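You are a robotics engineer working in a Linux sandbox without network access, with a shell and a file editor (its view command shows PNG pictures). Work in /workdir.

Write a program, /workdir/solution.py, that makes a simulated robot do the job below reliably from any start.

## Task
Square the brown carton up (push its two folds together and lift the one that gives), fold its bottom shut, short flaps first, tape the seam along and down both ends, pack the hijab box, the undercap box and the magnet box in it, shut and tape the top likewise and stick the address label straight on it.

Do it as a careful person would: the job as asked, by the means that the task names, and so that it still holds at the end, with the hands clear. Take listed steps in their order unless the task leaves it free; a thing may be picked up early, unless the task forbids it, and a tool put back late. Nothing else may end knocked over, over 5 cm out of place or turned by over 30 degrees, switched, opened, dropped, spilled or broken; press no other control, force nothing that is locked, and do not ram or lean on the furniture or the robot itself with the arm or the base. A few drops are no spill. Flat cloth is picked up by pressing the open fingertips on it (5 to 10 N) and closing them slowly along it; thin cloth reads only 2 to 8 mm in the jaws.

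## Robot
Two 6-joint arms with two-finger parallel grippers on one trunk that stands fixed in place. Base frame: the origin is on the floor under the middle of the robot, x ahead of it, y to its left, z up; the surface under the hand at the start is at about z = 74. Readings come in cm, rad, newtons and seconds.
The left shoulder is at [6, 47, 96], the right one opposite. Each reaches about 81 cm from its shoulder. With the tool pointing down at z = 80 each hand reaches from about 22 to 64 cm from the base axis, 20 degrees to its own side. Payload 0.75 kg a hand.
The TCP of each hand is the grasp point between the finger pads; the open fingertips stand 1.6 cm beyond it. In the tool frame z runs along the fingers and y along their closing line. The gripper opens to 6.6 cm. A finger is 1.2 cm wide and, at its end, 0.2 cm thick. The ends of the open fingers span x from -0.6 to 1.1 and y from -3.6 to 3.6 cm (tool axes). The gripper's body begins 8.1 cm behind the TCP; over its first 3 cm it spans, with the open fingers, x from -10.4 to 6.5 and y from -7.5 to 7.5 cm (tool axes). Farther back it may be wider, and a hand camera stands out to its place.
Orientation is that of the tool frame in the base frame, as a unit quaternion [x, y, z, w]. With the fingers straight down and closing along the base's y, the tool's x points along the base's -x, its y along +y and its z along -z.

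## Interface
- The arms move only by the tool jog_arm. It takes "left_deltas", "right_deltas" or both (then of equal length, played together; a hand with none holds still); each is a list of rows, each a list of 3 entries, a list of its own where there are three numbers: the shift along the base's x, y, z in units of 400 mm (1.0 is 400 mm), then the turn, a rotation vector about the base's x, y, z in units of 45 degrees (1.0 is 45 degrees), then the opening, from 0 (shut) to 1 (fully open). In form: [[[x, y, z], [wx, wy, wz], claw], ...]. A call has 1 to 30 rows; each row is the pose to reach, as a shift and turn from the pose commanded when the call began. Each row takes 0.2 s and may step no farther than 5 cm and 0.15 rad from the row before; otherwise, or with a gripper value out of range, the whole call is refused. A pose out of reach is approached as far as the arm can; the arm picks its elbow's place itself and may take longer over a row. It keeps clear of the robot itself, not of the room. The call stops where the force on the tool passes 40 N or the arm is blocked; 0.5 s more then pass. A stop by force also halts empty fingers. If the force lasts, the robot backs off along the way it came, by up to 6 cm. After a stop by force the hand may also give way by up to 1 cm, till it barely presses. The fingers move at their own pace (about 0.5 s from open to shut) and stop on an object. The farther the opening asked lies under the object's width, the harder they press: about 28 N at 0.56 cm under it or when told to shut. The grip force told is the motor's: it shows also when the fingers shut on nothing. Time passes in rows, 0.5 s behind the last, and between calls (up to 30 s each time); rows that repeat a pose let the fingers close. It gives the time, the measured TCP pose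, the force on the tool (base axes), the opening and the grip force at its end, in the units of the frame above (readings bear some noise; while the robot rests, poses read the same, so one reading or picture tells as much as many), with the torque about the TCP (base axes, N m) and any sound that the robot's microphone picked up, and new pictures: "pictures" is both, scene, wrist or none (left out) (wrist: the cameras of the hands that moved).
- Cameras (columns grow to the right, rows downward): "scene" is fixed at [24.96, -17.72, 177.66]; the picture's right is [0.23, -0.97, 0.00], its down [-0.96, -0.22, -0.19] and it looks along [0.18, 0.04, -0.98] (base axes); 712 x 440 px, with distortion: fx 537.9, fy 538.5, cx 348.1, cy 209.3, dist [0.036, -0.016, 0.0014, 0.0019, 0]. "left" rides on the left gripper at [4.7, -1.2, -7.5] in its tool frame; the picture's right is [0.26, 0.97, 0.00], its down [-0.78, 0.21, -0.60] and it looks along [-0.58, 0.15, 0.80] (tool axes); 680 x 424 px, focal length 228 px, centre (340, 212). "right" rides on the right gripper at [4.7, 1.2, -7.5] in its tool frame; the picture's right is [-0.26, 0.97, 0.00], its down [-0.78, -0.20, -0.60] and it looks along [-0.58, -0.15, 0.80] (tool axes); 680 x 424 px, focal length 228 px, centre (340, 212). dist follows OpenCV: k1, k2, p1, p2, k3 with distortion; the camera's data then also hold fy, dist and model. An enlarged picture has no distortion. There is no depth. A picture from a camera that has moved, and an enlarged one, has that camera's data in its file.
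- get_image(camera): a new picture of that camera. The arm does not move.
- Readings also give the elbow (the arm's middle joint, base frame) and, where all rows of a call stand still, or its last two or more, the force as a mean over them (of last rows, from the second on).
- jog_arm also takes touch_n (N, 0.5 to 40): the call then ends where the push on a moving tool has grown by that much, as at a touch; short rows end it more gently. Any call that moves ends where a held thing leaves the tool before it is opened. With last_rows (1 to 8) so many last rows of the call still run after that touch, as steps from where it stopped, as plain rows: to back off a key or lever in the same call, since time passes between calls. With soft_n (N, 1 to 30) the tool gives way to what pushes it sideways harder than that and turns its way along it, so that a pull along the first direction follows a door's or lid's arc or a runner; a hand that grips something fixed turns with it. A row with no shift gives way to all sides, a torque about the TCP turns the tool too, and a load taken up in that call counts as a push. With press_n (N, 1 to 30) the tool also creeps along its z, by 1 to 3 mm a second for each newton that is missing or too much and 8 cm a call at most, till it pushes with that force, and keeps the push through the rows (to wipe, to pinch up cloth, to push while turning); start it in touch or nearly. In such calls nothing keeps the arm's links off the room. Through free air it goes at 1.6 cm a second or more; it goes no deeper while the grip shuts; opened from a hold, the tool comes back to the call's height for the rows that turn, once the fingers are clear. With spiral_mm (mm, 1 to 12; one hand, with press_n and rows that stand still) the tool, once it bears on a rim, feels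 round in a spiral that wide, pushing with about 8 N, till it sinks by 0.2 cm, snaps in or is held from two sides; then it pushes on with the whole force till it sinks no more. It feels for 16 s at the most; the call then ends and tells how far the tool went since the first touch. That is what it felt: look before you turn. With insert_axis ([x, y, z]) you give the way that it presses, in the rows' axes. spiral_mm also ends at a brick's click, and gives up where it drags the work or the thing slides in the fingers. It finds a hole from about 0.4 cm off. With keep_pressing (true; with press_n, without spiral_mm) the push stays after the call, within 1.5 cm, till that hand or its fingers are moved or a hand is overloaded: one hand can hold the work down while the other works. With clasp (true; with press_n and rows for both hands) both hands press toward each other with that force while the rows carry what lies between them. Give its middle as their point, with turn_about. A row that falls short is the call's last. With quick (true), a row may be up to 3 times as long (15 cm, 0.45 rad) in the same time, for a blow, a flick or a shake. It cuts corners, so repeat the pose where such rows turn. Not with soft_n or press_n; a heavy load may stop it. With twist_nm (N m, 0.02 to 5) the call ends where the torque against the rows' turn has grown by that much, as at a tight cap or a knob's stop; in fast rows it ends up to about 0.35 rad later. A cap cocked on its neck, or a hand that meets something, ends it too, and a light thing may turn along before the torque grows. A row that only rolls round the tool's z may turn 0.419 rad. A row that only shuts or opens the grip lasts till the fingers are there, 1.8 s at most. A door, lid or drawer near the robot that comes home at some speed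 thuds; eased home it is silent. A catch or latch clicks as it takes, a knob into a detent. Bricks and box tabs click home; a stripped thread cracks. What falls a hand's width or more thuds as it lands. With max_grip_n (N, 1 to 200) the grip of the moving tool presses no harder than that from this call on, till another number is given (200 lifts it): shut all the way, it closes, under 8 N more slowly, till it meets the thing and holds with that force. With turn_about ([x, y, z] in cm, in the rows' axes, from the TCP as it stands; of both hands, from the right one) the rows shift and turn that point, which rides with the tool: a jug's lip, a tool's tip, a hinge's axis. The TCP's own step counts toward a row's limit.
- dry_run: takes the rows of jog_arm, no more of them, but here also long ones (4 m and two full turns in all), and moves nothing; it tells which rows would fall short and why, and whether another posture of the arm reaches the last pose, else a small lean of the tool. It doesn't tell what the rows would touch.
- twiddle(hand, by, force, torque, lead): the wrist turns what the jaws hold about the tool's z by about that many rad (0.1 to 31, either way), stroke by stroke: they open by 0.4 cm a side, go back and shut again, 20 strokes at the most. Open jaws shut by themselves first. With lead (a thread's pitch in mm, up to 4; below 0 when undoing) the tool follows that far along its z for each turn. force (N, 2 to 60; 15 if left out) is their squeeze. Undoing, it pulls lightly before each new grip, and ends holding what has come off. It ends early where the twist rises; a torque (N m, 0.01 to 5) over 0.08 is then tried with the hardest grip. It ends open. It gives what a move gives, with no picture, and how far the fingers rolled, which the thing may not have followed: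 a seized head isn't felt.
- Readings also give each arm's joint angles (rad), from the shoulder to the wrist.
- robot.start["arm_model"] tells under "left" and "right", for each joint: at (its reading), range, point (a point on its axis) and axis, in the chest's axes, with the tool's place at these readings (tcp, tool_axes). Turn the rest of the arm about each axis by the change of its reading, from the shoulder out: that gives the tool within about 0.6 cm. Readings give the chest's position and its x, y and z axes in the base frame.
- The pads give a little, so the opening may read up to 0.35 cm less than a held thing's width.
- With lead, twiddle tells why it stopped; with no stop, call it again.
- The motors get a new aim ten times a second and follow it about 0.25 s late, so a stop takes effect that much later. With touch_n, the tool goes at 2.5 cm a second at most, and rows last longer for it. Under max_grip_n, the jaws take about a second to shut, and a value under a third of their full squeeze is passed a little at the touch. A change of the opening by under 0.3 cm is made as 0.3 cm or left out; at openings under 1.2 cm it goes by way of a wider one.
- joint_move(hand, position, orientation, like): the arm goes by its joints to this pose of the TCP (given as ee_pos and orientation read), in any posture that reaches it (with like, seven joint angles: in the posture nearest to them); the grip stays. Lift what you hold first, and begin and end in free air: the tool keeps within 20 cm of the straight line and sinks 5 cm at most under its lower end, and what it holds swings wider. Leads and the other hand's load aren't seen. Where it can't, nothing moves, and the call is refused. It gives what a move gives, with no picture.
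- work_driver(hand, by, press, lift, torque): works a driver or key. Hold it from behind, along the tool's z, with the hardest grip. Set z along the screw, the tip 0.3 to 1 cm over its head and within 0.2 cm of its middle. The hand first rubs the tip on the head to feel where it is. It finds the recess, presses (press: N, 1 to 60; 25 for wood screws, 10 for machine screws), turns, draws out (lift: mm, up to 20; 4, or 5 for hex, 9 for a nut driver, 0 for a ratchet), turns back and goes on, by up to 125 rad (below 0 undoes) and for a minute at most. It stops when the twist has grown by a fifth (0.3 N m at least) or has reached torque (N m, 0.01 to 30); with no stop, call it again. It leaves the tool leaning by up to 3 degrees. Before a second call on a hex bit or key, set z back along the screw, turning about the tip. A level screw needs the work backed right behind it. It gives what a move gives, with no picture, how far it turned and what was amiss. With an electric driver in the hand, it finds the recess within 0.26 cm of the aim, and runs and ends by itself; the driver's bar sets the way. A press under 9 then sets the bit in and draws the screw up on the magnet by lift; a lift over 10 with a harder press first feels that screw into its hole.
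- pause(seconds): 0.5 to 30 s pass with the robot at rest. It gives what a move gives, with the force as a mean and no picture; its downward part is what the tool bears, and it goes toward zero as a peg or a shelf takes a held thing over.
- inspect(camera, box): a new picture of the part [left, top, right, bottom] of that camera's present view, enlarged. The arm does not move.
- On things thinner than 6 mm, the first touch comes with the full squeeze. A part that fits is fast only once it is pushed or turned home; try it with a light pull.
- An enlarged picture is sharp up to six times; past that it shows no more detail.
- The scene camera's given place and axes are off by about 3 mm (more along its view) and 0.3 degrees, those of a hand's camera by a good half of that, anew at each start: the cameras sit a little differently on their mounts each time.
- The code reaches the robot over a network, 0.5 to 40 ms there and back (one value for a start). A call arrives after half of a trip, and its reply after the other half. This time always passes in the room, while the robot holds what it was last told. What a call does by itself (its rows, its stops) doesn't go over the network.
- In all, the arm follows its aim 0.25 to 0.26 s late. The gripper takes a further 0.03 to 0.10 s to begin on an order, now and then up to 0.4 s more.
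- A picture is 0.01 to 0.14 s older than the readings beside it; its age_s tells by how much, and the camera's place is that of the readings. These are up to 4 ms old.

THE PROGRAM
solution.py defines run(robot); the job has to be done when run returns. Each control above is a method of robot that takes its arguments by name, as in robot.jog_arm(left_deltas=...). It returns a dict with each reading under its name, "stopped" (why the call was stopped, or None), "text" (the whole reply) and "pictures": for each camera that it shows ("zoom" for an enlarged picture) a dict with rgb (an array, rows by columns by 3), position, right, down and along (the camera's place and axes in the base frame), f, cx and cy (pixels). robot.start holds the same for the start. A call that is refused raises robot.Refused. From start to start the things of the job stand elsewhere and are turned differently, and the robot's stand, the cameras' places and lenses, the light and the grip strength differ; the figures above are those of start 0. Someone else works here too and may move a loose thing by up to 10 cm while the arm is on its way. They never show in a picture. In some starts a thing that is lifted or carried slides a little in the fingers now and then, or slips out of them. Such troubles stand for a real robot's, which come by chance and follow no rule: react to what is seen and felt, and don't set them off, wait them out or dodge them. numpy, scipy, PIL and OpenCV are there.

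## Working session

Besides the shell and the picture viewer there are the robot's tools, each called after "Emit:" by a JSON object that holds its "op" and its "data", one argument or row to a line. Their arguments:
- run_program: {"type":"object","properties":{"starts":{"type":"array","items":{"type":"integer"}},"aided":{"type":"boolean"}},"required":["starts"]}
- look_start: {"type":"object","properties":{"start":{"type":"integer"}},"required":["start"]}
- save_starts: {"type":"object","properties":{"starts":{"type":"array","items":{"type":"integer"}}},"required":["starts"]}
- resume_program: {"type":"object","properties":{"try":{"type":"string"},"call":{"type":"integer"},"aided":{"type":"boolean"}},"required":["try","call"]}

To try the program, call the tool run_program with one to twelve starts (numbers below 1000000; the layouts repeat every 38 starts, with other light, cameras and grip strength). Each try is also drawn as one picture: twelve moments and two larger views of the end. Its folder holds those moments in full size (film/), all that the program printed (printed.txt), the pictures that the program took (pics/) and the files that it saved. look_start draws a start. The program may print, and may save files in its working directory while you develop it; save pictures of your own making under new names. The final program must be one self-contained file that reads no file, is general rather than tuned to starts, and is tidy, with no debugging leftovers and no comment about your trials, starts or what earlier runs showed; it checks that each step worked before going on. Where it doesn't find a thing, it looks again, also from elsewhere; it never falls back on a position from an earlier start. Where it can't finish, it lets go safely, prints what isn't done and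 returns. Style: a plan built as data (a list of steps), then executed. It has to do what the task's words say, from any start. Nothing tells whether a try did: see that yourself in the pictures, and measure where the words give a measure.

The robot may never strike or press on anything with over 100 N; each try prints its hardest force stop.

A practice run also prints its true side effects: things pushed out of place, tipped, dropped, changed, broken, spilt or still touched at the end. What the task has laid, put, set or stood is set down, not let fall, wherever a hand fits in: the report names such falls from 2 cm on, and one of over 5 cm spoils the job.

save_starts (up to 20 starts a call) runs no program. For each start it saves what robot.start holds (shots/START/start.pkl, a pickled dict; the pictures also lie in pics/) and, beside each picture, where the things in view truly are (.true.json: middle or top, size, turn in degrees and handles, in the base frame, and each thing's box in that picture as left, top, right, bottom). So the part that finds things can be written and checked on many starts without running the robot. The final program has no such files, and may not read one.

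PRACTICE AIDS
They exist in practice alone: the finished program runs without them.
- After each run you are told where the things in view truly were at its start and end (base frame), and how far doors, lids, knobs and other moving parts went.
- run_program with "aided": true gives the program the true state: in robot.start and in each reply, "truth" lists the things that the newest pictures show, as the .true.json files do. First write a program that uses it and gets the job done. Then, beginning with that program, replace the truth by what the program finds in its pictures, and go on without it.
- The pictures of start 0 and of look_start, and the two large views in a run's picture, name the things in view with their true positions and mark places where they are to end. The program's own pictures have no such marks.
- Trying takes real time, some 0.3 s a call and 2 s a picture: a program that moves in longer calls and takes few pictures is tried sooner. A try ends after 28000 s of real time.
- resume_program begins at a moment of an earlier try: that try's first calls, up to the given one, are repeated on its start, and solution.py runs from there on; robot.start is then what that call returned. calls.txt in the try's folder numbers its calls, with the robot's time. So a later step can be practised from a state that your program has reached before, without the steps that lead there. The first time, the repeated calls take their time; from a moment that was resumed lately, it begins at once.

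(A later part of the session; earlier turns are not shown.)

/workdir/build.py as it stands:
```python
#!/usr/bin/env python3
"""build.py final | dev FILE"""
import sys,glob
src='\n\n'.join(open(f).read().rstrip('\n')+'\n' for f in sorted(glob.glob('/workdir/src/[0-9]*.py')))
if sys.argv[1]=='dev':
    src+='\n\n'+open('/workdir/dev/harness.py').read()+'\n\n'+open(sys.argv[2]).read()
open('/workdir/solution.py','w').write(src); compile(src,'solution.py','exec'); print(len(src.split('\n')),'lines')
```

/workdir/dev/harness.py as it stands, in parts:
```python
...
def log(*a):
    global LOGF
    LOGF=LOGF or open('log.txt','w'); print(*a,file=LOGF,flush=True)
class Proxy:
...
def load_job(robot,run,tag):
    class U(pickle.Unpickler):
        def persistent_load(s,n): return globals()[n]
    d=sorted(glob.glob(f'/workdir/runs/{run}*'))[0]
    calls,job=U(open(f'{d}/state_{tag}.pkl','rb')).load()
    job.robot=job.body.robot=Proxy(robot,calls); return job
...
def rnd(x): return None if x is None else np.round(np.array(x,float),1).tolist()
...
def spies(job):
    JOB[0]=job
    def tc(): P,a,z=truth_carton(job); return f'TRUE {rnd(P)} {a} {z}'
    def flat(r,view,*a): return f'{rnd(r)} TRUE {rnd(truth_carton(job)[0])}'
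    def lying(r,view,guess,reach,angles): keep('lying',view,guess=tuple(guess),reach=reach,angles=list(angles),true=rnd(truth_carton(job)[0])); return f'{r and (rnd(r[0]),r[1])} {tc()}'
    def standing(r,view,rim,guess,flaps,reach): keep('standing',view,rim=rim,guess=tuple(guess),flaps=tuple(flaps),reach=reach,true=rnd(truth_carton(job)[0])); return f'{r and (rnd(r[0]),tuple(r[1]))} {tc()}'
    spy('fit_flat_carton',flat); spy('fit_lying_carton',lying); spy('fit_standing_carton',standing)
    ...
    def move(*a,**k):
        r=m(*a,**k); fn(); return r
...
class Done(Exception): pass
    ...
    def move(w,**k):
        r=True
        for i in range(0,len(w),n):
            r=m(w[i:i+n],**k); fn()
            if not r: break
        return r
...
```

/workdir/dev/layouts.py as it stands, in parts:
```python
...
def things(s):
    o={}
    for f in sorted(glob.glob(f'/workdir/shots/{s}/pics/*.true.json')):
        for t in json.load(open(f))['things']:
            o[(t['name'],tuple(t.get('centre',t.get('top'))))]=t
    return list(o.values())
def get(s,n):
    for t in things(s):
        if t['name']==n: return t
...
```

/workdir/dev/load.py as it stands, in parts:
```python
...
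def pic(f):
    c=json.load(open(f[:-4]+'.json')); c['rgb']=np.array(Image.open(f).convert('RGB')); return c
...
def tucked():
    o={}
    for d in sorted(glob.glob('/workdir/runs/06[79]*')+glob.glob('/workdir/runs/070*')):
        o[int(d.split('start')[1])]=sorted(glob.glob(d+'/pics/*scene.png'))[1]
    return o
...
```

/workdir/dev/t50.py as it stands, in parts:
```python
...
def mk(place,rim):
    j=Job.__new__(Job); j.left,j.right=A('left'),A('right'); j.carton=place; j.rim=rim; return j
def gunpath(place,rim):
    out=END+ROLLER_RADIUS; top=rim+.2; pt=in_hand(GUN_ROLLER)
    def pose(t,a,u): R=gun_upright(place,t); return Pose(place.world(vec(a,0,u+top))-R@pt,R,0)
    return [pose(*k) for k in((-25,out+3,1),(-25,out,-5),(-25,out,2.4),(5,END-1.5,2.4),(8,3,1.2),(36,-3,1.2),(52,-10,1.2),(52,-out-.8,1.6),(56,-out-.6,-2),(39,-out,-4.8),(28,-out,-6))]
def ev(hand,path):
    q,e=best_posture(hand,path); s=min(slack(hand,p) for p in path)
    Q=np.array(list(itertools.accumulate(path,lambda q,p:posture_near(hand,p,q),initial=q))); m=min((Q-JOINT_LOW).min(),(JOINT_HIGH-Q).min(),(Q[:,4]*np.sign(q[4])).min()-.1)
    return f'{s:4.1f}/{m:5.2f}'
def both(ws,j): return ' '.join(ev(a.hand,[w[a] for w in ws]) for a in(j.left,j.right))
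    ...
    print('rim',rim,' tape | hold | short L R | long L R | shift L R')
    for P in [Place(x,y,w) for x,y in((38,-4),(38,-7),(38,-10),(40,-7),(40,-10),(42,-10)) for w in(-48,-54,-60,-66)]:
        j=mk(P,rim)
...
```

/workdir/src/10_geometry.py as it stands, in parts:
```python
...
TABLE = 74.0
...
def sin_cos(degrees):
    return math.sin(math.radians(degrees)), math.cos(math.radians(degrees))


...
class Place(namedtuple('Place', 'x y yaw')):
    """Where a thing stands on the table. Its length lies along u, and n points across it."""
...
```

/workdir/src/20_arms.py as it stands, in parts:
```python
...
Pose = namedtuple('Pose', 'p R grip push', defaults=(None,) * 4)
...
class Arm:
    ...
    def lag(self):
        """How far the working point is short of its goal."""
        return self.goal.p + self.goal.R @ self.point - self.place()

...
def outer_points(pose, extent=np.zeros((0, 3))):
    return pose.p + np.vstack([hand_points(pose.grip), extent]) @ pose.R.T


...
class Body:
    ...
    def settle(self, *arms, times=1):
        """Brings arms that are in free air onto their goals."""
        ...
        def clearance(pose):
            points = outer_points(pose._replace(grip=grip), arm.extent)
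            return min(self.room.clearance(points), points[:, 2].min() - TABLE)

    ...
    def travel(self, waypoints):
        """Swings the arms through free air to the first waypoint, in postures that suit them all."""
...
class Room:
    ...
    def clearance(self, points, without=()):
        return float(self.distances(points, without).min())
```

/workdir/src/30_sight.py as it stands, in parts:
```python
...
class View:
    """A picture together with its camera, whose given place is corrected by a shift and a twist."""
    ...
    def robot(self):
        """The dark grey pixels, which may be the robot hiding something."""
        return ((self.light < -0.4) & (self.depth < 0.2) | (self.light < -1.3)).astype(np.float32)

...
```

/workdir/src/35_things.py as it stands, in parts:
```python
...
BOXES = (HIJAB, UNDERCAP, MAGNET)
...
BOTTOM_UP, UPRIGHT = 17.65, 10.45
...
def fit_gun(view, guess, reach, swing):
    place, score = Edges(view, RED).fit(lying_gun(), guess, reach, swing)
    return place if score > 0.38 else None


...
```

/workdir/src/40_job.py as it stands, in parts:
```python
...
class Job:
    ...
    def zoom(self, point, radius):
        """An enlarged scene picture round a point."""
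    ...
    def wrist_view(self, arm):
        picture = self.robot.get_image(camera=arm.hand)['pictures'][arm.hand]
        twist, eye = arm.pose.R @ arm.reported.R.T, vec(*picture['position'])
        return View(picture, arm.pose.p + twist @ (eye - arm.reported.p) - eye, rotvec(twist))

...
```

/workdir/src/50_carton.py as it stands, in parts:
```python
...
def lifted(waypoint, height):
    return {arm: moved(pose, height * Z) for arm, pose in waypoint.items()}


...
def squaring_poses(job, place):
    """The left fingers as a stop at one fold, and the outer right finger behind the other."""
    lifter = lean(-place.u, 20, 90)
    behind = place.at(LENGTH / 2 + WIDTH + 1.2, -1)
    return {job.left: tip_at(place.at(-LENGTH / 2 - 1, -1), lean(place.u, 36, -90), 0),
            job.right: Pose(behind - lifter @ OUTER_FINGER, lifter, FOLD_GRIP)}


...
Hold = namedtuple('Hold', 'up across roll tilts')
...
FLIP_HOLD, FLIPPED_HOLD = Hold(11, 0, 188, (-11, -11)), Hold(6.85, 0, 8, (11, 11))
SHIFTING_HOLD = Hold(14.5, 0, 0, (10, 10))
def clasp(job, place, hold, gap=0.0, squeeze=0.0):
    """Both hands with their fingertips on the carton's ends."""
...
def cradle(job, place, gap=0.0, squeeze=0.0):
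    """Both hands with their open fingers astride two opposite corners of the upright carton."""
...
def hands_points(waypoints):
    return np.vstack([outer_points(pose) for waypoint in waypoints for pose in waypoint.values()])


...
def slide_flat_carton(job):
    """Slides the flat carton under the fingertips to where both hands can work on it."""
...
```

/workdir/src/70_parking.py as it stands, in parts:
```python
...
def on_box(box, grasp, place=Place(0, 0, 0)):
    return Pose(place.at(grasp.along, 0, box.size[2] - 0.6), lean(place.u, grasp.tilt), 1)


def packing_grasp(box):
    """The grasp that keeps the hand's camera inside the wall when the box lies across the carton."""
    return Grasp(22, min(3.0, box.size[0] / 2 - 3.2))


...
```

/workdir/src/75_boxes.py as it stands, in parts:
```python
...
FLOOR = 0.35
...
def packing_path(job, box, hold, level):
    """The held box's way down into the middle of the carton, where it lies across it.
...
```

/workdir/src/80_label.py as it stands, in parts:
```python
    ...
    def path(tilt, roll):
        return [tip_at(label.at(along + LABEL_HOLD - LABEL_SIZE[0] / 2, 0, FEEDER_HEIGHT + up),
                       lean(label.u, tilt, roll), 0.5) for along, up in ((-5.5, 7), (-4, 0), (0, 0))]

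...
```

View /workdir/v/a.png

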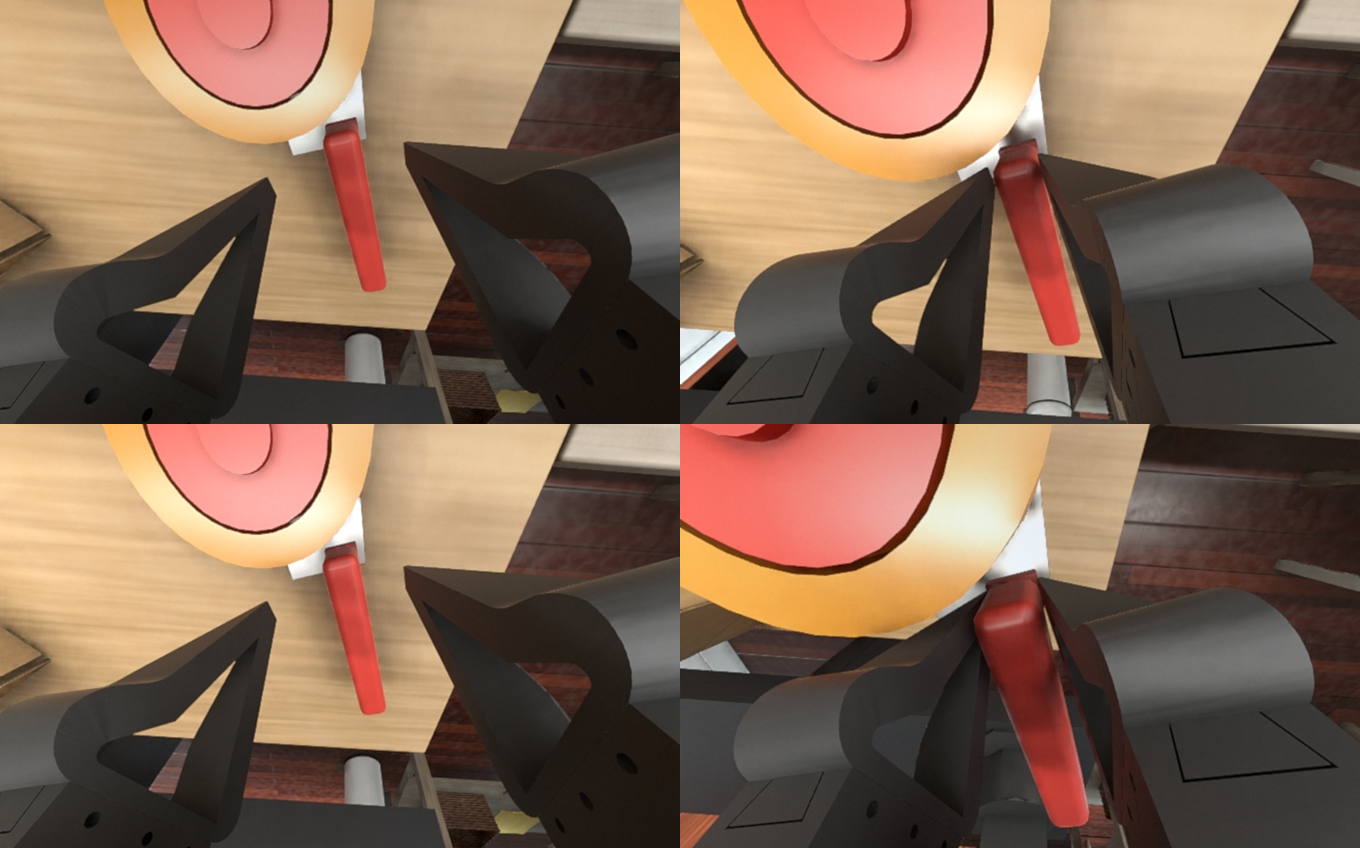

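```bash
cd /workdir/dev && sed -i 's/^SHIFTING_HOLD = .*/SHIFTING_HOLD = Hold(14.5, 0, 90, (10, -12))/' ../src/50_carton.py && sed -i 's/for x,y in((38,-4),(38,-7),(38,-10),(40,-7),(40,-10),(42,-10)) for w in(-48,-54,-60,-66)/for x,y in((36,-4),(36,-7),(38,-4),(38,-7),(40,-7),(42,-7),(42,-10)) for w in(-46,-52,-58,-64)/' t50.py && python t50.py; python t31.py 0 16 24 25 31 14 35 37 26
```

```text
rim 17.65  tape | hold | short L R | long L R | shift L R
(36, -4, -46) 10.1/ 0.18 | 14.2/-1.08 |  7.8/ 0.53  6.4/ 0.74 | 13.4/ 0.37 19.9/ 0.40 | 32.7/ 0.34  6.2/ 0.16
(36, -4, -52)  6.8/ 0.22 | 12.0/-1.20 |  8.6/ 0.60  8.1/ 0.73 | 12.0/ 0.47 20.1/ 0.37 | 33.2/ 0.31  9.8/ 0.27
(36, -4, -58)  3.6/ 0.33 |  7.7/ 0.52 |  9.2/ 0.65  9.8/ 0.72 |  9.6/ 0.57 20.2/ 0.35 | 32.9/ 0.32 13.5/ 0.36
(36, -4, -64)  0.5/ 0.11 |  5.8/ 0.53 |  9.7/ 0.67 11.3/ 0.72 |  7.1/ 0.59 19.9/ 0.36 | 31.9/ 0.35 17.2/ 0.44
(36, -7, -46) 13.0/ 0.21 | 12.3/-1.05 |  5.1/ 0.48  7.9/ 0.70 | 11.2/ 0.39 22.0/ 0.40 | 30.0/ 0.42  6.9/ 0.18
(36, -7, -52)  9.7/ 0.20 | 10.1/-1.18 |  5.9/ 0.52  9.5/ 0.68 | 10.0/ 0.48 22.3/ 0.35 | 30.6/ 0.39 10.4/ 0.28
(36, -7, -58)  6.5/ 0.28 |  7.9/ 0.14 |  6.5/ 0.55 11.2/ 0.67 |  7.8/ 0.58 22.4/ 0.32 | 30.6/ 0.39 14.0/ 0.37
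(36, -7, -64)  3.4/ 0.32 |  5.5/ 0.14 |  7.0/ 0.57 12.8/ 0.67 |  5.4/ 0.52 22.2/ 0.32 | 29.8/ 0.41 17.7/ 0.44
(38, -4, -46) 10.1/ 0.18 | 12.6/-1.11 |  7.0/ 0.54  5.0/ 0.69 | 12.1/ 0.41 18.7/ 0.43 | 31.9/ 0.36  4.3/ 0.09
(38, -4, -52)  6.8/ 0.20 | 10.4/ 0.14 |  7.7/ 0.60  6.7/ 0.73 | 10.4/ 0.51 19.0/ 0.39 | 32.2/ 0.34  7.9/ 0.21
(38, -4, -58)  3.6/ 0.29 |  6.2/ 0.54 |  8.3/ 0.62  8.3/ 0.74 |  8.0/ 0.61 19.1/ 0.37 | 31.7/ 0.35 11.5/ 0.31
(38, -4, -64)  0.5/ 0.11 |  5.8/ 0.15 |  8.8/ 0.64  9.9/ 0.74 |  5.5/ 0.52 19.0/ 0.37 | 30.6/ 0.38 15.2/ 0.40
(38, -7, -46) 13.0/ 0.21 | 10.8/-1.08 |  4.4/ 0.46  6.3/ 0.73 | 10.0/ 0.43 20.7/ 0.43 | 29.3/ 0.44  4.9/ 0.11
(38, -7, -52)  9.7/ 0.19 |  8.6/ 0.19 |  5.1/ 0.49  8.1/ 0.71 |  8.7/ 0.53 21.1/ 0.37 | 29.7/ 0.42  8.4/ 0.23
(38, -7, -58)  6.5/ 0.25 |  6.3/ 0.15 |  5.7/ 0.51  9.7/ 0.70 |  6.3/ 0.56 21.3/ 0.34 | 29.5/ 0.42 12.0/ 0.33
(38, -7, -64)  3.4/ 0.32 |  4.0/ 0.17 |  6.2/ 0.54 11.3/ 0.69 |  3.8/ 0.44 21.2/ 0.33 | 28.5/ 0.44 15.7/ 0.41
(40, -7, -46) 13.0/ 0.22 |  9.3/-1.12 |  3.6/ 0.41  4.8/ 0.71 |  8.7/ 0.47 19.4/ 0.46 | 28.4/ 0.46  3.0/ 0.03
(40, -7, -52)  9.7/ 0.18 |  7.1/ 0.19 |  4.3/ 0.45  6.5/ 0.74 |  7.2/ 0.56 19.8/ 0.40 | 28.7/ 0.45  6.5/ 0.17
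(40, -7, -58)  6.5/ 0.23 |  4.8/ 0.16 |  4.8/ 0.48  8.2/ 0.73 |  4.7/ 0.49 20.1/ 0.36 | 28.3/ 0.45 10.1/ 0.28
(40, -7, -64)  3.3/ 0.31 |  2.4/ 0.20 |  5.3/ 0.50  9.9/ 0.72 |  2.2/ 0.35 20.1/ 0.35 | 27.1/ 0.47 13.7/ 0.36
(42, -7, -46) 12.9/ 0.21 |  7.7/-1.16 |  2.7/ 0.37  3.2/ 0.63 |  7.3/ 0.52 18.0/ 0.49 | 27.5/ 0.49  1.0/-0.10
(42, -7, -52)  9.6/ 0.18 |  5.5/ 0.20 |  3.4/ 0.40  5.0/ 0.69 |  5.6/ 0.51 18.5/ 0.43 | 27.6/ 0.48  4.5/ 0.10
(42, -7, -58)  6.3/ 0.20 |  3.2/ 0.19 |  3.9/ 0.43  6.7/ 0.72 |  3.1/ 0.41 18.8/ 0.39 | 27.0/ 0.48  8.1/ 0.22
(42, -7, -64)  3.1/ 0.30 |  0.8/ 0.17 |  4.3/ 0.45  8.3/ 0.75 |  0.6/ 0.22 18.9/ 0.37 | 25.7/ 0.49 11.8/ 0.32
(42, -10, -46) 15.8/ 0.22 |  5.9/ 0.32 |  0.1/ 0.11  4.4/ 0.70 |  5.2/ 0.46 19.9/ 0.49 | 25.0/ 0.56  1.5/-0.06
(42, -10, -52) 12.5/ 0.21 |  3.7/ 0.26 |  0.8/ 0.22  6.1/ 0.74 |  3.9/ 0.42 20.4/ 0.43 | 25.2/ 0.55  4.9/ 0.11
(42, -10, -58)  9.2/ 0.19 |  1.4/ 0.23 |  1.3/ 0.27  7.9/ 0.72 |  1.5/ 0.30 20.8/ 0.37 | 24.8/ 0.55  8.4/ 0.23
(42, -10, -64)  6.0/ 0.26 | -0.9/ 0.01 |  1.8/ 0.31  9.5/ 0.71 | -1.1/ 0.07 20.9/ 0.34 | 23.7/ 0.55 12.0/ 0.32
rim 10.45  tape | hold | short L R | long L R | shift L R
(36, -4, -46) 11.0/ 0.43 | 12.7/ 0.38 |  9.1/ 0.50  9.4/ 0.56 | 14.7/ 0.25 21.7/ 0.09 | 24.5/ 0.55 25.2/ 0.64
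(36, -4, -52)  7.6/ 0.36 | 10.9/ 0.34 |  9.8/ 0.53 11.2/ 0.54 | 13.1/ 0.36 21.9/ 0.02 | 22.2/ 0.64 27.9/ 0.59
(36, -4, -58)  4.3/ 0.23 |  9.1/ 0.32 | 10.5/ 0.55 13.0/ 0.53 | 10.3/ 0.47 22.0/ 0.06 | 19.6/ 0.64 30.4/ 0.53
(36, -4, -64)  1.1/ 0.04 |  7.1/ 0.33 | 11.0/ 0.56 14.7/ 0.53 |  7.5/ 0.38 21.8/ 0.15 | 16.9/ 0.58 32.6/ 0.48
(36, -7, -46) 14.0/ 0.45 | 10.6/ 0.44 |  6.3/ 0.41 10.9/ 0.51 | 12.3/ 0.26 23.9/ 0.12 | 22.5/ 0.51 26.4/ 0.61
(36, -7, -52) 10.6/ 0.45 |  8.9/ 0.40 |  7.1/ 0.44 12.7/ 0.49 | 11.4/ 0.36 24.2/ 0.02 | 20.3/ 0.61 29.2/ 0.63
(36, -7, -58)  7.3/ 0.35 |  7.0/ 0.37 |  7.8/ 0.46 14.5/ 0.48 |  8.6/ 0.42 24.4/ 0.02 | 17.9/ 0.60 31.8/ 0.57
(36, -7, -64)  4.1/ 0.22 |  5.1/ 0.37 |  8.3/ 0.48 16.2/ 0.48 |  5.8/ 0.32 24.3/ 0.10 | 15.2/ 0.54 34.1/ 0.53
(38, -4, -46) 11.1/ 0.42 | 11.2/ 0.39 |  8.3/ 0.48  7.9/ 0.59 | 13.4/ 0.29 20.4/ 0.13 | 22.9/ 0.56 23.4/ 0.68
(38, -4, -52)  7.6/ 0.36 |  9.4/ 0.35 |  9.0/ 0.50  9.7/ 0.57 | 11.4/ 0.40 20.7/ 0.04 | 20.5/ 0.66 26.1/ 0.60
(38, -4, -58)  4.3/ 0.23 |  7.6/ 0.34 |  9.6/ 0.52 11.5/ 0.56 |  8.6/ 0.42 20.8/ 0.05 | 18.0/ 0.60 28.6/ 0.53
(38, -4, -64)  1.0/ 0.04 |  5.6/ 0.35 | 10.1/ 0.54 13.2/ 0.55 |  5.8/ 0.32 20.7/ 0.13 | 15.2/ 0.54 30.9/ 0.48
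(38, -7, -46) 14.1/ 0.45 |  9.2/ 0.45 |  5.6/ 0.38  9.3/ 0.55 | 11.1/ 0.30 22.6/ 0.16 | 21.0/ 0.53 24.5/ 0.66
(38, -7, -52) 10.6/ 0.45 |  7.5/ 0.41 |  6.3/ 0.41 11.2/ 0.52 |  9.8/ 0.41 23.0/ 0.05 | 18.8/ 0.62 27.3/ 0.58
(38, -7, -58)  7.3/ 0.35 |  5.6/ 0.39 |  6.9/ 0.43 12.9/ 0.51 |  7.0/ 0.37 23.1/ 0.01 | 16.3/ 0.56 29.9/ 0.58
(38, -7, -64)  4.0/ 0.22 |  3.7/ 0.31 |  7.4/ 0.45 14.7/ 0.50 |  4.2/ 0.25 23.1/ 0.09 | 13.6/ 0.50 32.3/ 0.52
(40, -7, -46) 14.1/ 0.44 |  7.8/ 0.46 |  4.7/ 0.34  7.7/ 0.59 |  9.9/ 0.35 21.2/ 0.20 | 19.5/ 0.55 22.6/ 0.70
(40, -7, -52) 10.6/ 0.43 |  6.0/ 0.41 |  5.4/ 0.37  9.5/ 0.56 |  8.1/ 0.41 21.6/ 0.08 | 17.2/ 0.58 25.4/ 0.63
(40, -7, -58)  7.2/ 0.34 |  4.1/ 0.33 |  6.0/ 0.39 11.3/ 0.54 |  5.3/ 0.30 21.9/ 0.02 | 14.6/ 0.52 28.1/ 0.58
(40, -7, -64)  3.9/ 0.21 |  3.2/ 0.04 |  6.5/ 0.41 13.1/ 0.53 |  2.5/ 0.17 21.9/ 0.07 | 11.9/ 0.45 30.5/ 0.52
(42, -7, -46) 14.0/ 0.43 |  6.3/ 0.42 |  3.9/ 0.30  6.1/ 0.55 |  8.5/ 0.39 19.7/ 0.23 | 17.9/ 0.58 20.7/ 0.66
(42, -7, -52) 10.5/ 0.42 |  4.5/ 0.34 |  4.5/ 0.33  7.9/ 0.59 |  6.4/ 0.35 20.2/ 0.12 | 15.5/ 0.55 23.5/ 0.67
(42, -7, -58)  7.1/ 0.34 |  4.0/-0.00 |  5.1/ 0.36  9.7/ 0.58 |  3.6/ 0.23 20.5/ 0.04 | 13.0/ 0.48 26.2/ 0.59
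(42, -7, -64)  3.7/ 0.20 |  1.6/ 0.08 |  5.5/ 0.37 11.5/ 0.56 |  0.8/ 0.04 20.6/ 0.06 | 10.2/ 0.41 28.7/ 0.52
(42, -10, -46) 17.0/ 0.47 |  4.3/ 0.33 |  1.2/ 0.14  7.3/ 0.59 |  6.3/ 0.37 21.6/ 0.27 | 16.0/ 0.55 21.5/ 0.68
(42, -10, -52) 13.5/ 0.44 |  4.5/-1.17 |  1.9/ 0.19  9.1/ 0.55 |  4.8/ 0.28 22.2/ 0.15 | 13.8/ 0.50 24.4/ 0.66
(42, -10, -58) 10.1/ 0.43 |  2.2/ 0.05 |  2.5/ 0.23 10.9/ 0.53 |  2.0/ 0.14 22.6/ 0.05 | 11.3/ 0.44 27.2/ 0.58
(42, -10, -64)  6.7/ 0.33 | -0.2/-0.11 |  2.9/ 0.25 12.7/ 0.52 | -0.8/-0.12 22.8/ 0.02 |  8.6/ 0.36 29.8/ 0.57
 0 sq -17 drag h [-3.  3.] | -4 | -6 | -8  STUCK [8, 48, 29] 6.2s
16 sq -17 drag h [-2.  3.] | -4 | -6 | -8  STUCK [6, 55, 30] 5.2s
24 sq -17 | -4 | -6 | -8  STUCK [14, 27, 62] 4.5s
25 sq -17 | -4 | -6 | -8  STUCK [4, 43, 2] 5.4s
Place(x=np.float64(54.31709090909091), y=np.float64(-16.356363636363632), yaw=np.float64(-95.34348376399237))
31 sq -16 | -4  u0  m0 drag h [-3.  3.] | -4 | -6 | -8  STUCK [8, 14, 31] 19.3s
14 sq -17 | -4  h15  m0  u0  1.9s
35 sq -17 | -4  h0  u0  m0  1.4s
37 sq -17 drag m [-3. -2.] | -4  u15  m0  h0  1.6s
26 sq -13 | -4  h28  u0  4.1s
```

View /workdir/v/a.png

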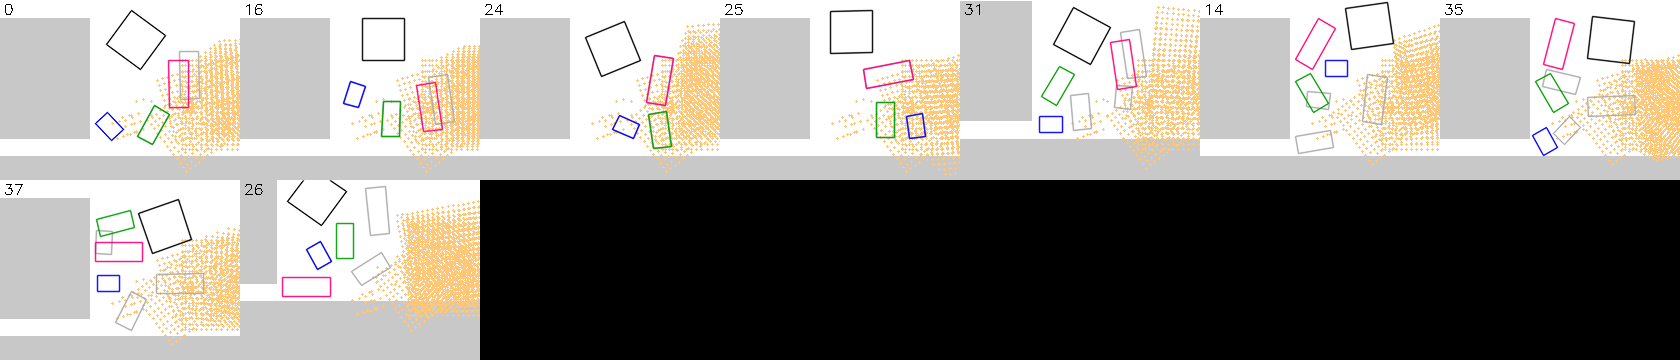

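```bash
cd /workdir/dev && cat > t51.py <<'EOF'
from t50 import *
for x in (38,40,42,44):
  for y in (-10,-13,-16):
    o=f'{x} {y} '
    for w in(-66,-73,-80,-87):
        P=Place(x,y,w); j=mk(P,BOTTOM_UP)
        st=[lifted(clasp(j,P,FLIP_HOLD,4),16),clasp(j,P,FLIP_HOLD,2)]+[clasp(j,P,Hold(18.5, 0, 188 - 180 * s, (-11 * sin_cos(180 * s)[1],) * 2)) for s in np.linspace(0,1,19)]+[clasp(j,P,FLIPPED_HOLD),lifted(clasp(j,P,FLIPPED_HOLD,6),16)]
        pts=hands_points(st[1:-1]); lo=pts[pts[:,2]<TABLE+4.8]
        wr=min(w_[j.left].p[0]-20*w_[j.left].R[0,2] for w_ in st)
        o+=f'| {w} {both(st,j)} y{lo[:,1].max():.0f} {lo[:,1].min():.0f} sh {ev("right",[clasp(j,P,SHIFTING_HOLD,g)[j.right] for g in(0,4)])[:4]} cr {ev("left",[cradle(j,P,g)[j.left] for g in(0,4)])[:4]}'
    print(o)
EOF
python t51.py; python - <<'EOF'
import sys; sys.path.insert(0,'/workdir/dev')
from layouts import *
for s in (0,14,16,24,25,31,35,37,26,1,2):
    print(s,[(t['name'][:8],[round(v) for v in t.get('centre',t.get('top'))[:2]],round(t.get('yaw',0))) for t in things(s) if t['name'] in('red tape gun','tape gun') or 'sheet' in t['name'] or 'instr' in t['name']])
EOF
```

```text
38 -10 | -66 25.6/-0.03 12.1/ 0.27 y17 -38 sh 17.2 cr 10.9| -73 24.4/ 0.21 16.3/ 0.34 y18 -38 sh 21.5 cr  7.6| -80 22.3/ 0.31 20.2/ 0.40 y18 -39 sh 25.9 cr  4.1| -87 19.7/ 0.39 24.2/ 0.38 y19 -39 sh 30.1 cr  0.2
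38 -13 | -66 23.2/-0.09 12.1/ 0.28 y14 -41 sh 17.2 cr  9.0| -73 22.2/ 0.21 16.4/ 0.35 y15 -41 sh 21.4 cr  5.8| -80 20.3/ 0.34 20.5/ 0.41 y15 -42 sh 25.8 cr  2.4| -87 17.8/ 0.36 24.5/ 0.37 y16 -42 sh 30.1 cr -1.4
38 -16 | -66 20.8/-0.14 12.0/ 0.28 y11 -44 sh 17.0 cr  7.1| -73 19.9/ 0.16 16.1/ 0.35 y12 -44 sh 21.2 cr  3.9| -80 18.2/ 0.37 20.3/ 0.41 y12 -45 sh 25.4 cr  0.6| -87 15.8/ 0.33 24.5/ 0.36 y13 -45 sh 29.7 cr -3.2
40 -10 | -66 24.5/ 0.03 10.1/ 0.23 y17 -38 sh 15.2 cr  9.3| -73 23.0/ 0.24 14.3/ 0.31 y18 -38 sh 19.5 cr  6.0| -80 20.9/ 0.36 18.3/ 0.37 y18 -39 sh 23.9 cr  2.4| -87 18.2/ 0.37 22.2/ 0.43 y19 -39 sh 28.2 cr -1.5
40 -13 | -66 22.2/-0.02 10.1/ 0.24 y14 -41 sh 15.2 cr  7.5| -73 20.9/ 0.26 14.4/ 0.31 y15 -41 sh 19.5 cr  4.2| -80 19.0/ 0.38 18.5/ 0.38 y15 -42 sh 23.8 cr  0.8| -87 16.4/ 0.34 22.5/ 0.42 y16 -42 sh 28.2 cr -3.1
40 -16 | -66 19.8/-0.08 10.0/ 0.24 y11 -44 sh 15.0 cr  5.6| -73 18.7/ 0.22 14.2/ 0.31 y12 -44 sh 19.2 cr  2.4| -80 16.9/ 0.35 18.4/ 0.38 y12 -45 sh 23.5 cr -1.0| -87 14.4/ 0.30 22.5/ 0.42 y13 -45 sh 27.8 cr -4.8
42 -10 | -66 23.2/ 0.09  8.1/ 0.18 y17 -38 sh 13.2 cr  7.7| -73 21.7/ 0.28 12.3/ 0.27 y18 -38 sh 17.6 cr  4.3| -80 19.4/ 0.39 16.3/ 0.34 y18 -39 sh 21.9 cr  0.6| -87 16.6/ 0.34 20.3/ 0.40 y19 -39 sh 26.3 cr -3.3
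42 -13 | -66 21.0/ 0.04  8.1/ 0.19 y14 -41 sh 13.2 cr  5.9| -73 19.6/ 0.30 12.4/ 0.27 y15 -41 sh 17.5 cr  2.6| -80 17.5/ 0.36 16.5/ 0.35 y15 -42 sh 21.9 cr -0.9| -87 14.9/ 0.31 20.5/ 0.41 y16 -42 sh 26.2 cr -4.8
42 -16 | -66 18.7/-0.02  8.0/ 0.19 y11 -44 sh 13.1 cr  4.1| -73 17.5/ 0.28 12.2/ 0.28 y12 -44 sh 17.3 cr  0.8| -80 15.5/ 0.32 16.5/ 0.35 y12 -45 sh 21.5 cr -2.6| -87 13.0/ 0.27 20.5/ 0.41 y13 -45 sh 25.9 cr -6.4
44 -10 | -66 22.0/ 0.15  6.1/ 0.12 y17 -38 sh 11.3 cr  6.0| -73 20.3/ 0.33 10.4/ 0.22 y18 -38 sh 15.6 cr  2.6| -80 17.9/ 0.36 14.3/ 0.31 y18 -39 sh 20.0 cr -1.1| -87 15.0/ 0.31 18.3/ 0.37 y19 -39 sh 24.3 cr -5.0
44 -13 | -66 19.8/ 0.10  6.2/ 0.13 y14 -41 sh 11.3 cr  4.3| -73 18.3/ 0.34 10.5/ 0.23 y15 -41 sh 15.5 cr  1.0| -80 16.1/ 0.33 14.5/ 0.31 y15 -42 sh 19.9 cr -2.6| -87 13.3/ 0.28 18.5/ 0.38 y16 -42 sh 24.3 cr -6.5
44 -16 | -66 17.6/ 0.04  6.0/ 0.14 y11 -44 sh 11.1 cr  2.5| -73 16.2/ 0.33 10.2/ 0.23 y12 -44 sh 15.3 cr -0.8| -80 14.2/ 0.30 14.5/ 0.31 y12 -45 sh 19.6 cr -4.2| -87 11.5/ 0.24 18.5/ 0.38 y13 -45 sh 23.9 cr -8.1
0 []
14 []
16 []
24 []
25 []
31 []
35 []
37 []
26 [('red tape', [55, -40], 15)]
1 []
2 []
```

```bash
cd /workdir/dev && cat > t52.py <<'EOF'
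from load import *
T=tucked(); print(sorted(T))
G={}
for s in range(38):
    g=next((t for t in things(s) if 'gun' in t['name']),None)
    f=T.get(s); p=f and fit_gun(View(pic(f)),Place(50,-50,5),16,32)
    G[s]=p and tuple(round(float(v),1) for v in p) or (g and (*g['centre'][:2],g['yaw']))
print(G); json.dump(G,open('guns.json','w'))
EOF
python t52.py
```

```text
[1, 6, 8, 10, 12, 15, 26, 29, 32, 36]
{0: None, 1: (50.9, -40.6, 2.6), 2: None, 3: None, 4: None, 5: None, 6: (55.2, -54.5, 2.4), 7: None, 8: (51.4, -43.0, 13.7), 9: None, 10: (47.3, -47.1, 23.0), 11: None, 12: (43.1, -48.3, 6.8), 13: None, 14: None, 15: (52.1, -50.8, 9.7), 16: None, 17: None, 18: None, 19: None, 20: None, 21: None, 22: None, 23: None, 24: None, 25: None, 26: (54.5, -39.9, 15.3), 27: None, 28: None, 29: (49.3, -45.2, 4.7), 30: None, 31: None, 32: (52.4, -54.1, 15.0), 33: None, 34: None, 35: None, 36: (48.0, -53.0, 3.6), 37: None}
```

```bash
cd /workdir/dev && cat > t53.py <<'EOF'
from t50 import *
for P in [Place(x,y,w) for x,y in((36,-2),(38,-4),(36,-4),(37,-6),(36,-8),(42,-4),(42,-6)) for w in(-46,-52)]:
    j=mk(P,UPRIGHT); o=f'{tuple(P)} '; level=FLOOR
    for b in BOXES:
        hold=on_box(b,packing_grasp(b)); hold=Pose(hold.p-TABLE*Z,hold.R)
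        p=packing_path(j,b,hold,level); ax=p[-1].R@hold.R.T
        o+=f'| lean {math.degrees(math.acos(min(1,ax[2,2]))):.0f} {ev("left",p)}'; level+=b.size[2]
    print(o,'tape',ev('right',gunpath(P,UPRIGHT)),ev('right',gunpath(P,BOTTOM_UP)))
EOF
python t53.py; cd ..; ./lg 103_start3 200 | sed -n '/>> 2/,$p' | head -60
```

```text
(36, -2, -46) | lean 0  3.7/ 0.21| lean 0  3.6/ 0.27| lean 0  3.6/ 0.31 tape  9.0/ 0.40  8.1/ 0.18
(36, -2, -52) | lean 1  3.6/ 0.20| lean 1  3.6/ 0.26| lean 2  3.6/ 0.31 tape  5.6/ 0.28  4.8/ 0.23
(38, -4, -46) | lean 7  3.7/ 0.20| lean 7  3.6/ 0.26| lean 7  3.6/ 0.30 tape 11.1/ 0.42 10.1/ 0.18
(38, -4, -52) | lean 8  3.6/ 0.20| lean 9  3.6/ 0.27| lean 10  3.6/ 0.32 tape  7.6/ 0.36  6.8/ 0.20
(36, -4, -46) | lean 4  3.6/ 0.20| lean 4  3.7/ 0.27| lean 4  3.6/ 0.31 tape 11.0/ 0.43 10.1/ 0.18
(36, -4, -52) | lean 5  3.6/ 0.20| lean 5  3.6/ 0.26| lean 6  3.7/ 0.31 tape  7.6/ 0.36  6.8/ 0.22
(37, -6, -46) | lean 10  3.6/ 0.21| lean 10  3.7/ 0.27| lean 10  3.7/ 0.31 tape 13.0/ 0.44 12.0/ 0.20
(37, -6, -52) | lean 11  3.6/ 0.20| lean 11  3.7/ 0.26| lean 12  3.6/ 0.30 tape  9.6/ 0.42  8.8/ 0.20
(36, -8, -46) | lean 13  3.6/ 0.20| lean 13  3.6/ 0.26| lean 13  3.6/ 0.31 tape 15.0/ 0.46 13.9/ 0.22
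(36, -8, -52) | lean 14  3.6/ 0.20| lean 14  3.7/ 0.26| lean 15  3.6/ 0.30 tape 11.6/ 0.46 10.7/ 0.20
(42, -4, -46) | lean 13  3.6/ 0.19| lean 14  3.6/ 0.26| lean 15  3.6/ 0.31 tape 11.0/ 0.39 10.0/ 0.18
(42, -4, -52) | lean 15  3.6/ 0.21| lean 15  3.6/ 0.25| lean 17  3.6/ 0.31 tape  7.5/ 0.35  6.7/ 0.16
(42, -6, -46) | lean 18  3.6/ 0.20| lean 18  3.6/ 0.26| lean 19  3.6/ 0.30 tape 13.0/ 0.42 12.0/ 0.21
(42, -6, -52) | lean 19  3.6/ 0.20| lean 19  3.6/ 0.25| lean 21  3.2/ 0.30 tape  9.5/ 0.41  8.6/ 0.17
>> 2 square the carton up call 131 t=200
   flat [44.6 -15.7 -90.1] TRUE None
   flat [44.2 -15 -89.2] TRUE None
   flat [40.9 -16.3 -90.5] TRUE None
   flat [40.9 -16.4 -91.2] TRUE None
   !! call 146 stopped in row 4 (right hand): F40 
XX call 146 Trouble(the arm stopped (stopped in row 4 (right hand): F40)) move:417 < raise_fold:1460 < square_up:1510
   flat [41.2 -16.2 -91.3] TRUE None
   flat [40.9 -16.4 -91.2] TRUE None
   lying ([41.5 -13.7 -90.7] 50) TRUE [41.3 -14 -91] {lw: 50 bw: 130} (74.2 0)
   lying ([41.2 -16.6 -90.1] 90) TRUE [40.9 -17 -90] {rbf: 0 rw: 93 bw: 87} (74.2 0)
>> 3 stand the carton bottom up call 174 t=303
   lying ([41.1 -16.7 -89.9] 90) TRUE [40.9 -17 -90] {rbf: 0 rw: 93 bw: 87} (74.2 0)
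   confirm [0.5 -0 0] 2 0.66 0.63
   stand ([38.2 -3.1 -54.9] (-6 0 0 12 16)) TRUE [37.5 -2.9 -54] {rbf: 0 fbf: 1 rw: 82} (86.6 90)
>> 4 fold the short bottom flaps call 191 t=344
   stand ([38.2 -3.1 -54.4] (-6 0 0 12 16)) TRUE [37.5 -2.9 -54] {rbf: 0 fbf: 1 rw: 82} (86.6 90)
   confirm [-0.5 0.2 0] 0 0.56 0.55
   !! call 198 stopped in row 6 (left hand): the held thing left the tool 
   stand ([37.6 -3.1 -54.9] (-6 85 0 85 0)) TRUE [37.2 -3 -54] {fbf: -1 rbf: 94 rw: 89 lw: 89} (86.6 90)
>> 5 fold the long bottom flaps call 203 t=394
   stand ([37.6 -3.1 -54.9] (-6 85 0 85 0)) TRUE [37.2 -3 -54] {fbf: -1 rbf: 94 rw: 89 lw: 89} (86.6 90)
   confirm [0.1 0.3 0] 0 0.65 0.65
   stand ([37.4 -3.1 -56.6] (50 90 50 90 0)) TRUE [37 -2.6 -56] {fbf: 53 rbf: 94 rw: 87 lw: 87} (86.6 90)
>> 6 tape the bottom call 222 t=431
   stand ([37.4 -3.1 -56.3] (50 90 50 90 0)) TRUE [37 -2.6 -56] {fbf: 53 rbf: 94 rw: 87 lw: 87} (86.6 90)
   confirm [-4.6 0.3 0] -1 0.59 0.58
   go 244 [15.5 0 1] -25 0 at [15.8 0.1 1.2] lead [0 0 0] pt [0 0 0] F [-0.1 0.9 0.6] pry 0  
   sight [-0.2 -0.1 1.7]
   go 246 [13.5 0 -5] -25 0 at [13.8 -0.1 -5.1] lead [-0.2 -0.1 -0.1] pt [-0.2 -0.1 1.7] F [0.1 0.5 0.6] pry 0  
   go 247 [12.5 0 -5] -25 4.5 at [11.9 -0.4 -5.3] lead [0 0.1 -0] pt [-0.2 -0.1 1.7] F [2.9 0.5 0.2] pry 0  
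   go 248 [12.5 0 -5] -25 5 at [12.7 -0 -5.4] lead [0 0.3 0.1] pt [-0.5 -0.6 1.7] F [3.7 -0.1 0.8] pry 2  
   go 249 [12.5 0 -3.2] -25 5.6 at [12.5 0.1 -3.4] lead [0 0.3 0.4] pt [-0.4 -0.5 1.7] F [3 4.3 -2.3] pry 2  
   go 250 [12.5 0 -1.7] -25 6 at [12.3 0.3 -1.6] lead [0 0.2 0.5] pt [-0.4 -0.5 1.7] F [3.3 4.5 -1.9] pry 2  heard: rip
   go 251 [12.8 0 2.4] -25 0 at [13.3 0.1 2.8] lead [0 0.1 0.5] pt [-0.5 -0.6 1.7] F [0.5 -2.7 2.2] pry 0  
   go 252 [9.8 0 2.4] 5 0 at [10.6 0 2.7] lead [0 0.1 0.5] pt [-0.5 -0.6 1.7] F [-0.6 0.8 4.7] pry 0  
   go 253 [9.8 0 2.4] 5 0 at [10.2 0 2.7] lead [-0.6 0.1 0.2] pt [-0.5 -0.6 1.7] F [-0.3 1.2 4] pry 0  
   go 254 [9.8 0 1.2] 8 6.2 at [10.1 0.3 2.5] lead [-0.9 0 0] pt [-0.5 -0.6 1.7] F [0.6 -1.1 8.3] pry 0  heard: rip
   go 255 [9.8 0 1.2] 8 4.4 at [9.9 -0.3 1.9] lead [-1.1 -0.1 0] pt [0.1 -0.5 1.8] F [0.8 -0.6 4.5] pry 0  
   go 256 [6.5 0 1.2] 8 6.5 at [7.1 -0.1 1.3] lead [-1.1 0 0] pt [0.7 -0.4 1.8] F [1.1 -1 6.8] pry 0  heard: rip
   go 257 [3 0 1.2] 8 4.4 at [3 -0.1 1.2] lead [-1.5 0.1 0] pt [0.8 -0.4 1.8] F [1.3 -1.5 4.4] pry 0  heard: rip
   go 262 [0 0 1.2] 22 4.7 at [-0.1 -0.2 1.2] lead [-1.5 0.2 0] pt [0.8 -0.4 1.8] F [1.2 -1.9 5] pry 0  heard: rip
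   go 263 [-3 0 1.2] 36 4 at [-3.1 -0.1 1.1] lead [-1.4 0.3 0] pt [0.7 -0.4 1.8] F [0.8 -0.5 4.2] pry 0  heard: rip
   go 264 [-6 0 1.2] 48 4.3 at [-6.1 -0.2 1.2] lead [-1.4 0.4 0] pt [0.7 -0.4 1.8] F [1.1 -1.3 4.4] pry 0  heard: rip
   go 265 [-8.3 0 1.2] 52 4.3 at [-8.5 -0.2 1.1] lead [-1.3 0.5 0] pt [0.7 -0.5 1.8] F [0.9 -1.1 4.3] pry 0  heard: rip
   go 266 [-10 0 1.2] 52 4.4 at [-9.8 0 1.3] lead [-1.1 0.6 0] pt [0.6 -0.5 1.8] F [0.9 -1 4.3] pry 1  heard: rip
   go 267 [-13.3 0 1.6] 52 0 at [-13.7 0.8 2.7] lead [-1.2 0.6 0] pt [0.7 -0.5 1.8] F [-0.9 0.8 1.7] pry 0  
   go 268 [-13.1 0 -2] 56 0 at [-13.4 1 -0.9] lead [-1.2 0.6 0] pt [0.7 -0.5 1.8] F [-1.1 1.5 1.6] pry 0  
   !! call 269 stopped in row 1 (right hand): F40 
XX call 269 Trouble(the arm stopped (stopped in row 1 (right hand): F40)) move:417 < go:421 < go:1818 < go:2591 < hover:1827
   !! call 270 stopped in row 3 (right hand): F40 
   !! call 271 stopped in row 6 (right hand): F40 
   !! call 272 stopped in row 3 (right hand): F40 
XX call 272 Trouble(the arm stopped (stopped in row 3 (right hand): F40)) move:417 < _sweep:483 < travel:499 < reach:509 < put_gun_back:1767
   !! call 273 stopped in row 4 (right hand): F40 
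XX call 273 Trouble(the arm stopped (stopped in row 4 (right hand): F40)) move:417 < _sweep:483 < travel:499 < stand_clear:1080 < views:1084
   !! call 274 stopped in row 3 (right hand): F40 
   !! call 275 stopped in row 6 (right hand): F40 heard: snap
   !! call 276 stopped in row 3 (right hand): F40 
XX call 276 Trouble(the arm stopped (stopped in row 3 (right hand): F40)) move:417 < _sweep:483 < travel:499 < reach:509 < put_gun_back:1767
```

```bash
cd /workdir && ls runs/103_start3/ | head -20; sed -n '1456,1462p' runs/103_start3/solution.py 2>/dev/null; sed -n '140,150p' runs/103_start3/calls.txt; ls runs/103_start3/pics | grep png | awk -F_ '$1>150 && $1<190' | tr '\n' ' '
```

```text
calls.txt
film
film.png
log.txt
pics
printed.txt
solution.py
state_s0.pkl
state_s1.pkl
state_s2.pkl
state_s3.pkl
state_s4.pkl
state_s5.pkl
state_s6.pkl
views
    if not seen or not seen.near(job.carton, 0.7, 2.5):
        body.move([lifted(down, 8)])
        return None
    right.point = OUTER_FINGER
    body.move([lifted(down, -0.6)], speed=0.6)
    body.move([{left: Pose(left.pose.p - 0.3 * Z), right: Pose(right.pose.p + finger_height * Z)}],
              speed=0.7)
140 218.5 s jog_arm
141 218.5 s get_image
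142 224.7 s jog_arm
143 225.7 s jog_arm
144 226.6 s jog_arm
145 226.6 s get_image
146 228.7 s jog_arm
147 229.9 s jog_arm
148 231.4 s jog_arm
149 234.2 s jog_arm
150 234.2 s get_image
156_scene.png 159_scene.png 164_scene.png 168_scene.png 173_scene.png 177_scene.png 187_zoom.png 
```

```bash
cd /workdir && cat > dev/r5.py <<'EOF'
def run(robot):
    job=load_job(robot,'103_start3','s2'); spies(job); body=job.body; left,right=body.arms
    slide_flat_carton(job); log(job.gun,job.squaring)
    down = squaring_poses(job, job.carton)
    log('clear',[round(job.room.clearance(outer_points(p),['carton']),1) for p in down.values()])
    body.travel([lifted(down, 7), down]); body.move([lifted(down, 1.5)]); body.settle(left, right)
    job.zoom(down[right].p,12); job.wrist_view(right)
    for h in (0.9,0.6,0.3,0,-0.3,-0.6):
        ok=body.move([lifted(down,h)],speed=0.6,may_stop=True); r=job.robot.pause(seconds=0.5)
        log(h,ok,'lag',rnd(left.lag()),rnd(right.lag()),'F',r['left_contact_force'],r['right_contact_force'])
EOF
python build.py dev dev/r5.py
```

```text
2657 lines
```

Emit:
{"op": "resume_program", "data": {
  "try": "103_start3",
  "call": 131,
  "aided": true
}}

```text
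start 3: the program ran to its end; ended at 239 s after 27 calls; force stops 1, the hardest at 40 N; side effects: none; picture: runs/115_start3/film.png
truly, at the start (base frame, cm): brown carton middle [44.0, -15.5, 74.2], turned -90.0 degrees; hijab box middle [32.8, 5.4, 75.9], turned -3.0 degrees; brown carton inside top [39.5, -15.5, 81.8], turned -90.0 degrees; undercap box middle [52.5, 1.5, 75.7], turned -29.0 degrees; magnet box middle [30.3, 22.7, 75.3], turned 153.0 degrees; address label middle [56.0, 14.0, 81.5], turned -90.0 degrees; brown carton left bottom flap middle [35.5, -12.0, 74.8], turned to 0.0 degrees (shut 90.0, open 0.0); brown carton front bottom flap middle [35.1, -15.5, 74.2], turned to 0.0 degrees (shut 90.0, open 0.0); brown carton left wall middle [44.0, -12.0, 74.8], turned to 2.0 degrees (shut 90.0, open 0.0); brown carton back bottom flap middle [35.1, -30.5, 75.1], turned to 0.0 degrees (shut 90.0, open 0.0); rung bracket middle [32.5, 30.5, 76.1], turned -94.0 degrees; rung bracket middle [38.3, 30.5, 76.1], turned -90.0 degrees; brown carton back wall middle [44.0, -30.5, 75.1], turned to 178.0 degrees (shut 90.0, open 0.0); rung bracket middle [44.1, 30.5, 76.1], turned -86.0 degrees; label feeder middle [58.6, 14.0, 77.7], turned -90.0 degrees; brown carton left top flap middle [52.5, -12.0, 74.8], turned to 0.0 degrees (shut 90.0, open 0.0)
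truly, at the end (base frame, cm): brown carton middle [40.5, -16.0, 74.2], turned -91.0 degrees; hijab box middle [45.1, 24.1, 75.9], turned 12.0 degrees; brown carton inside top [36.0, -15.9, 81.8], turned -91.0 degrees; undercap box middle [31.0, 24.3, 75.7], turned 88.0 degrees; magnet box middle [57.8, 25.0, 75.3], turned 87.0 degrees; address label middle [56.0, 14.0, 81.5], turned -90.0 degrees; brown carton right wall middle [40.2, -34.5, 74.4], turned to 2.0 degrees (shut 90.0, open 0.0); brown carton left wall middle [40.6, -12.4, 74.8], turned to 2.0 degrees (shut 90.0, open 0.0); brown carton right bottom flap middle [31.7, -34.3, 74.4], turned to -0.0 degrees (shut 90.0, open 0.0); brown carton back wall middle [40.3, -30.9, 75.1], turned to 178.0 degrees (shut 90.0, open 0.0); brown carton right top flap middle [48.7, -34.6, 74.4], turned to -0.0 degrees (shut 90.0, open 0.0); brown carton left bottom flap middle [32.1, -12.3, 74.8], turned to 0.0 degrees (shut 90.0, open 0.0); brown carton left top flap middle [49.1, -12.6, 74.8], turned to 0.0 degrees (shut 90.0, open 0.0); brown carton back bottom flap middle [31.4, -30.8, 75.1], turned to 0.0 degrees (shut 90.0, open 0.0); brown carton back top flap middle [49.2, -31.1, 75.1], turned to 0.0 degrees (shut 90.0, open 0.0); brown carton front bottom flap middle [31.6, -15.8, 74.2], turned to 0.1 degrees (shut 90.0, open 0.0)
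truly, parts that move: brown carton left bottom flap turns from 90 (shut) to 0 (open) degrees: 0 at the start, 0 to 0 on the way, 0 at the end; brown carton front bottom flap turns from 90 (shut) to 0 (open) degrees: 0 at the start, 0 to 0.1 on the way, 0.1 at the end; brown carton left wall turns from 90 (shut) to 0 (open) degrees: 2 at the start, 2 to 2 on the way, 2 at the end; brown carton back bottom flap turns from 90 (shut) to 0 (open) degrees: 0 at the start, 0 to 0 on the way, 0 at the end; brown carton back wall turns from 90 (shut) to 0 (open) degrees: 178 at the start, 178 to 178 on the way, 178 at the end; brown carton left top flap turns from 90 (shut) to 0 (open) degrees: 0 at the start, 0 to 0 on the way, 0 at the end; brown carton back top flap turns from 90 (shut) to 0 (open) degrees: 0 at the start, 0 to 0 on the way, 0 at the end; brown carton front top flap turns from 90 (shut) to 0 (open) degrees: 0 at the start, 0 to 0.1 on the way, 0.1 at the end
```

```bash
cd /workdir && ./lg 115 300
```

```text
/workdir/runs/115_start3
   flat [44.5 -15.8 -90.6] TRUE [44 -15.5 -90]
   flat [44.2 -15 -89.2] TRUE [44 -15.5 -90]
   flat [40.9 -16.1 -90.7] TRUE [40.5 -16 -91]
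Place(x=np.float64(47.55054545454546) y=np.float64(-56.61527272727273) yaw=np.float64(11.971144253326944)) Place(x=40 y=-16 yaw=-90)
clear [4 2.4]
0.9 True lag [-0.1 0 0] [0 0.1 0] F [-8.7 9 4.3] [2.8 -0.4 4.4]
0.6 True lag [-0.1 -0 0] [0.1 0.1 -0] F [-8.2 10.1 4.8] [3.3 0 5.1]
0.3 True lag [-0 -0.1 -0] [0.1 0.1 -0] F [-4.2 4.3 5] [-1.1 -1.1 13.2]
0 True lag [-0.1 -0 -0.3] [0.1 0.2 -0.3] F [-6.2 8.8 8.4] [-6.7 -2.1 20.4]
-0.3 True lag [-0.1 0.1 -0.5] [0.1 0.2 -0.6] F [-7.4 10.6 10.5] [-8.2 -2 28.8]
   !! call 157 stopped in row 1 (right hand): F40 
-0.6 False lag [0 0 0] [0 0 0] F [1.1 -1.5 0.2] [-4.3 0.6 4.5]
```

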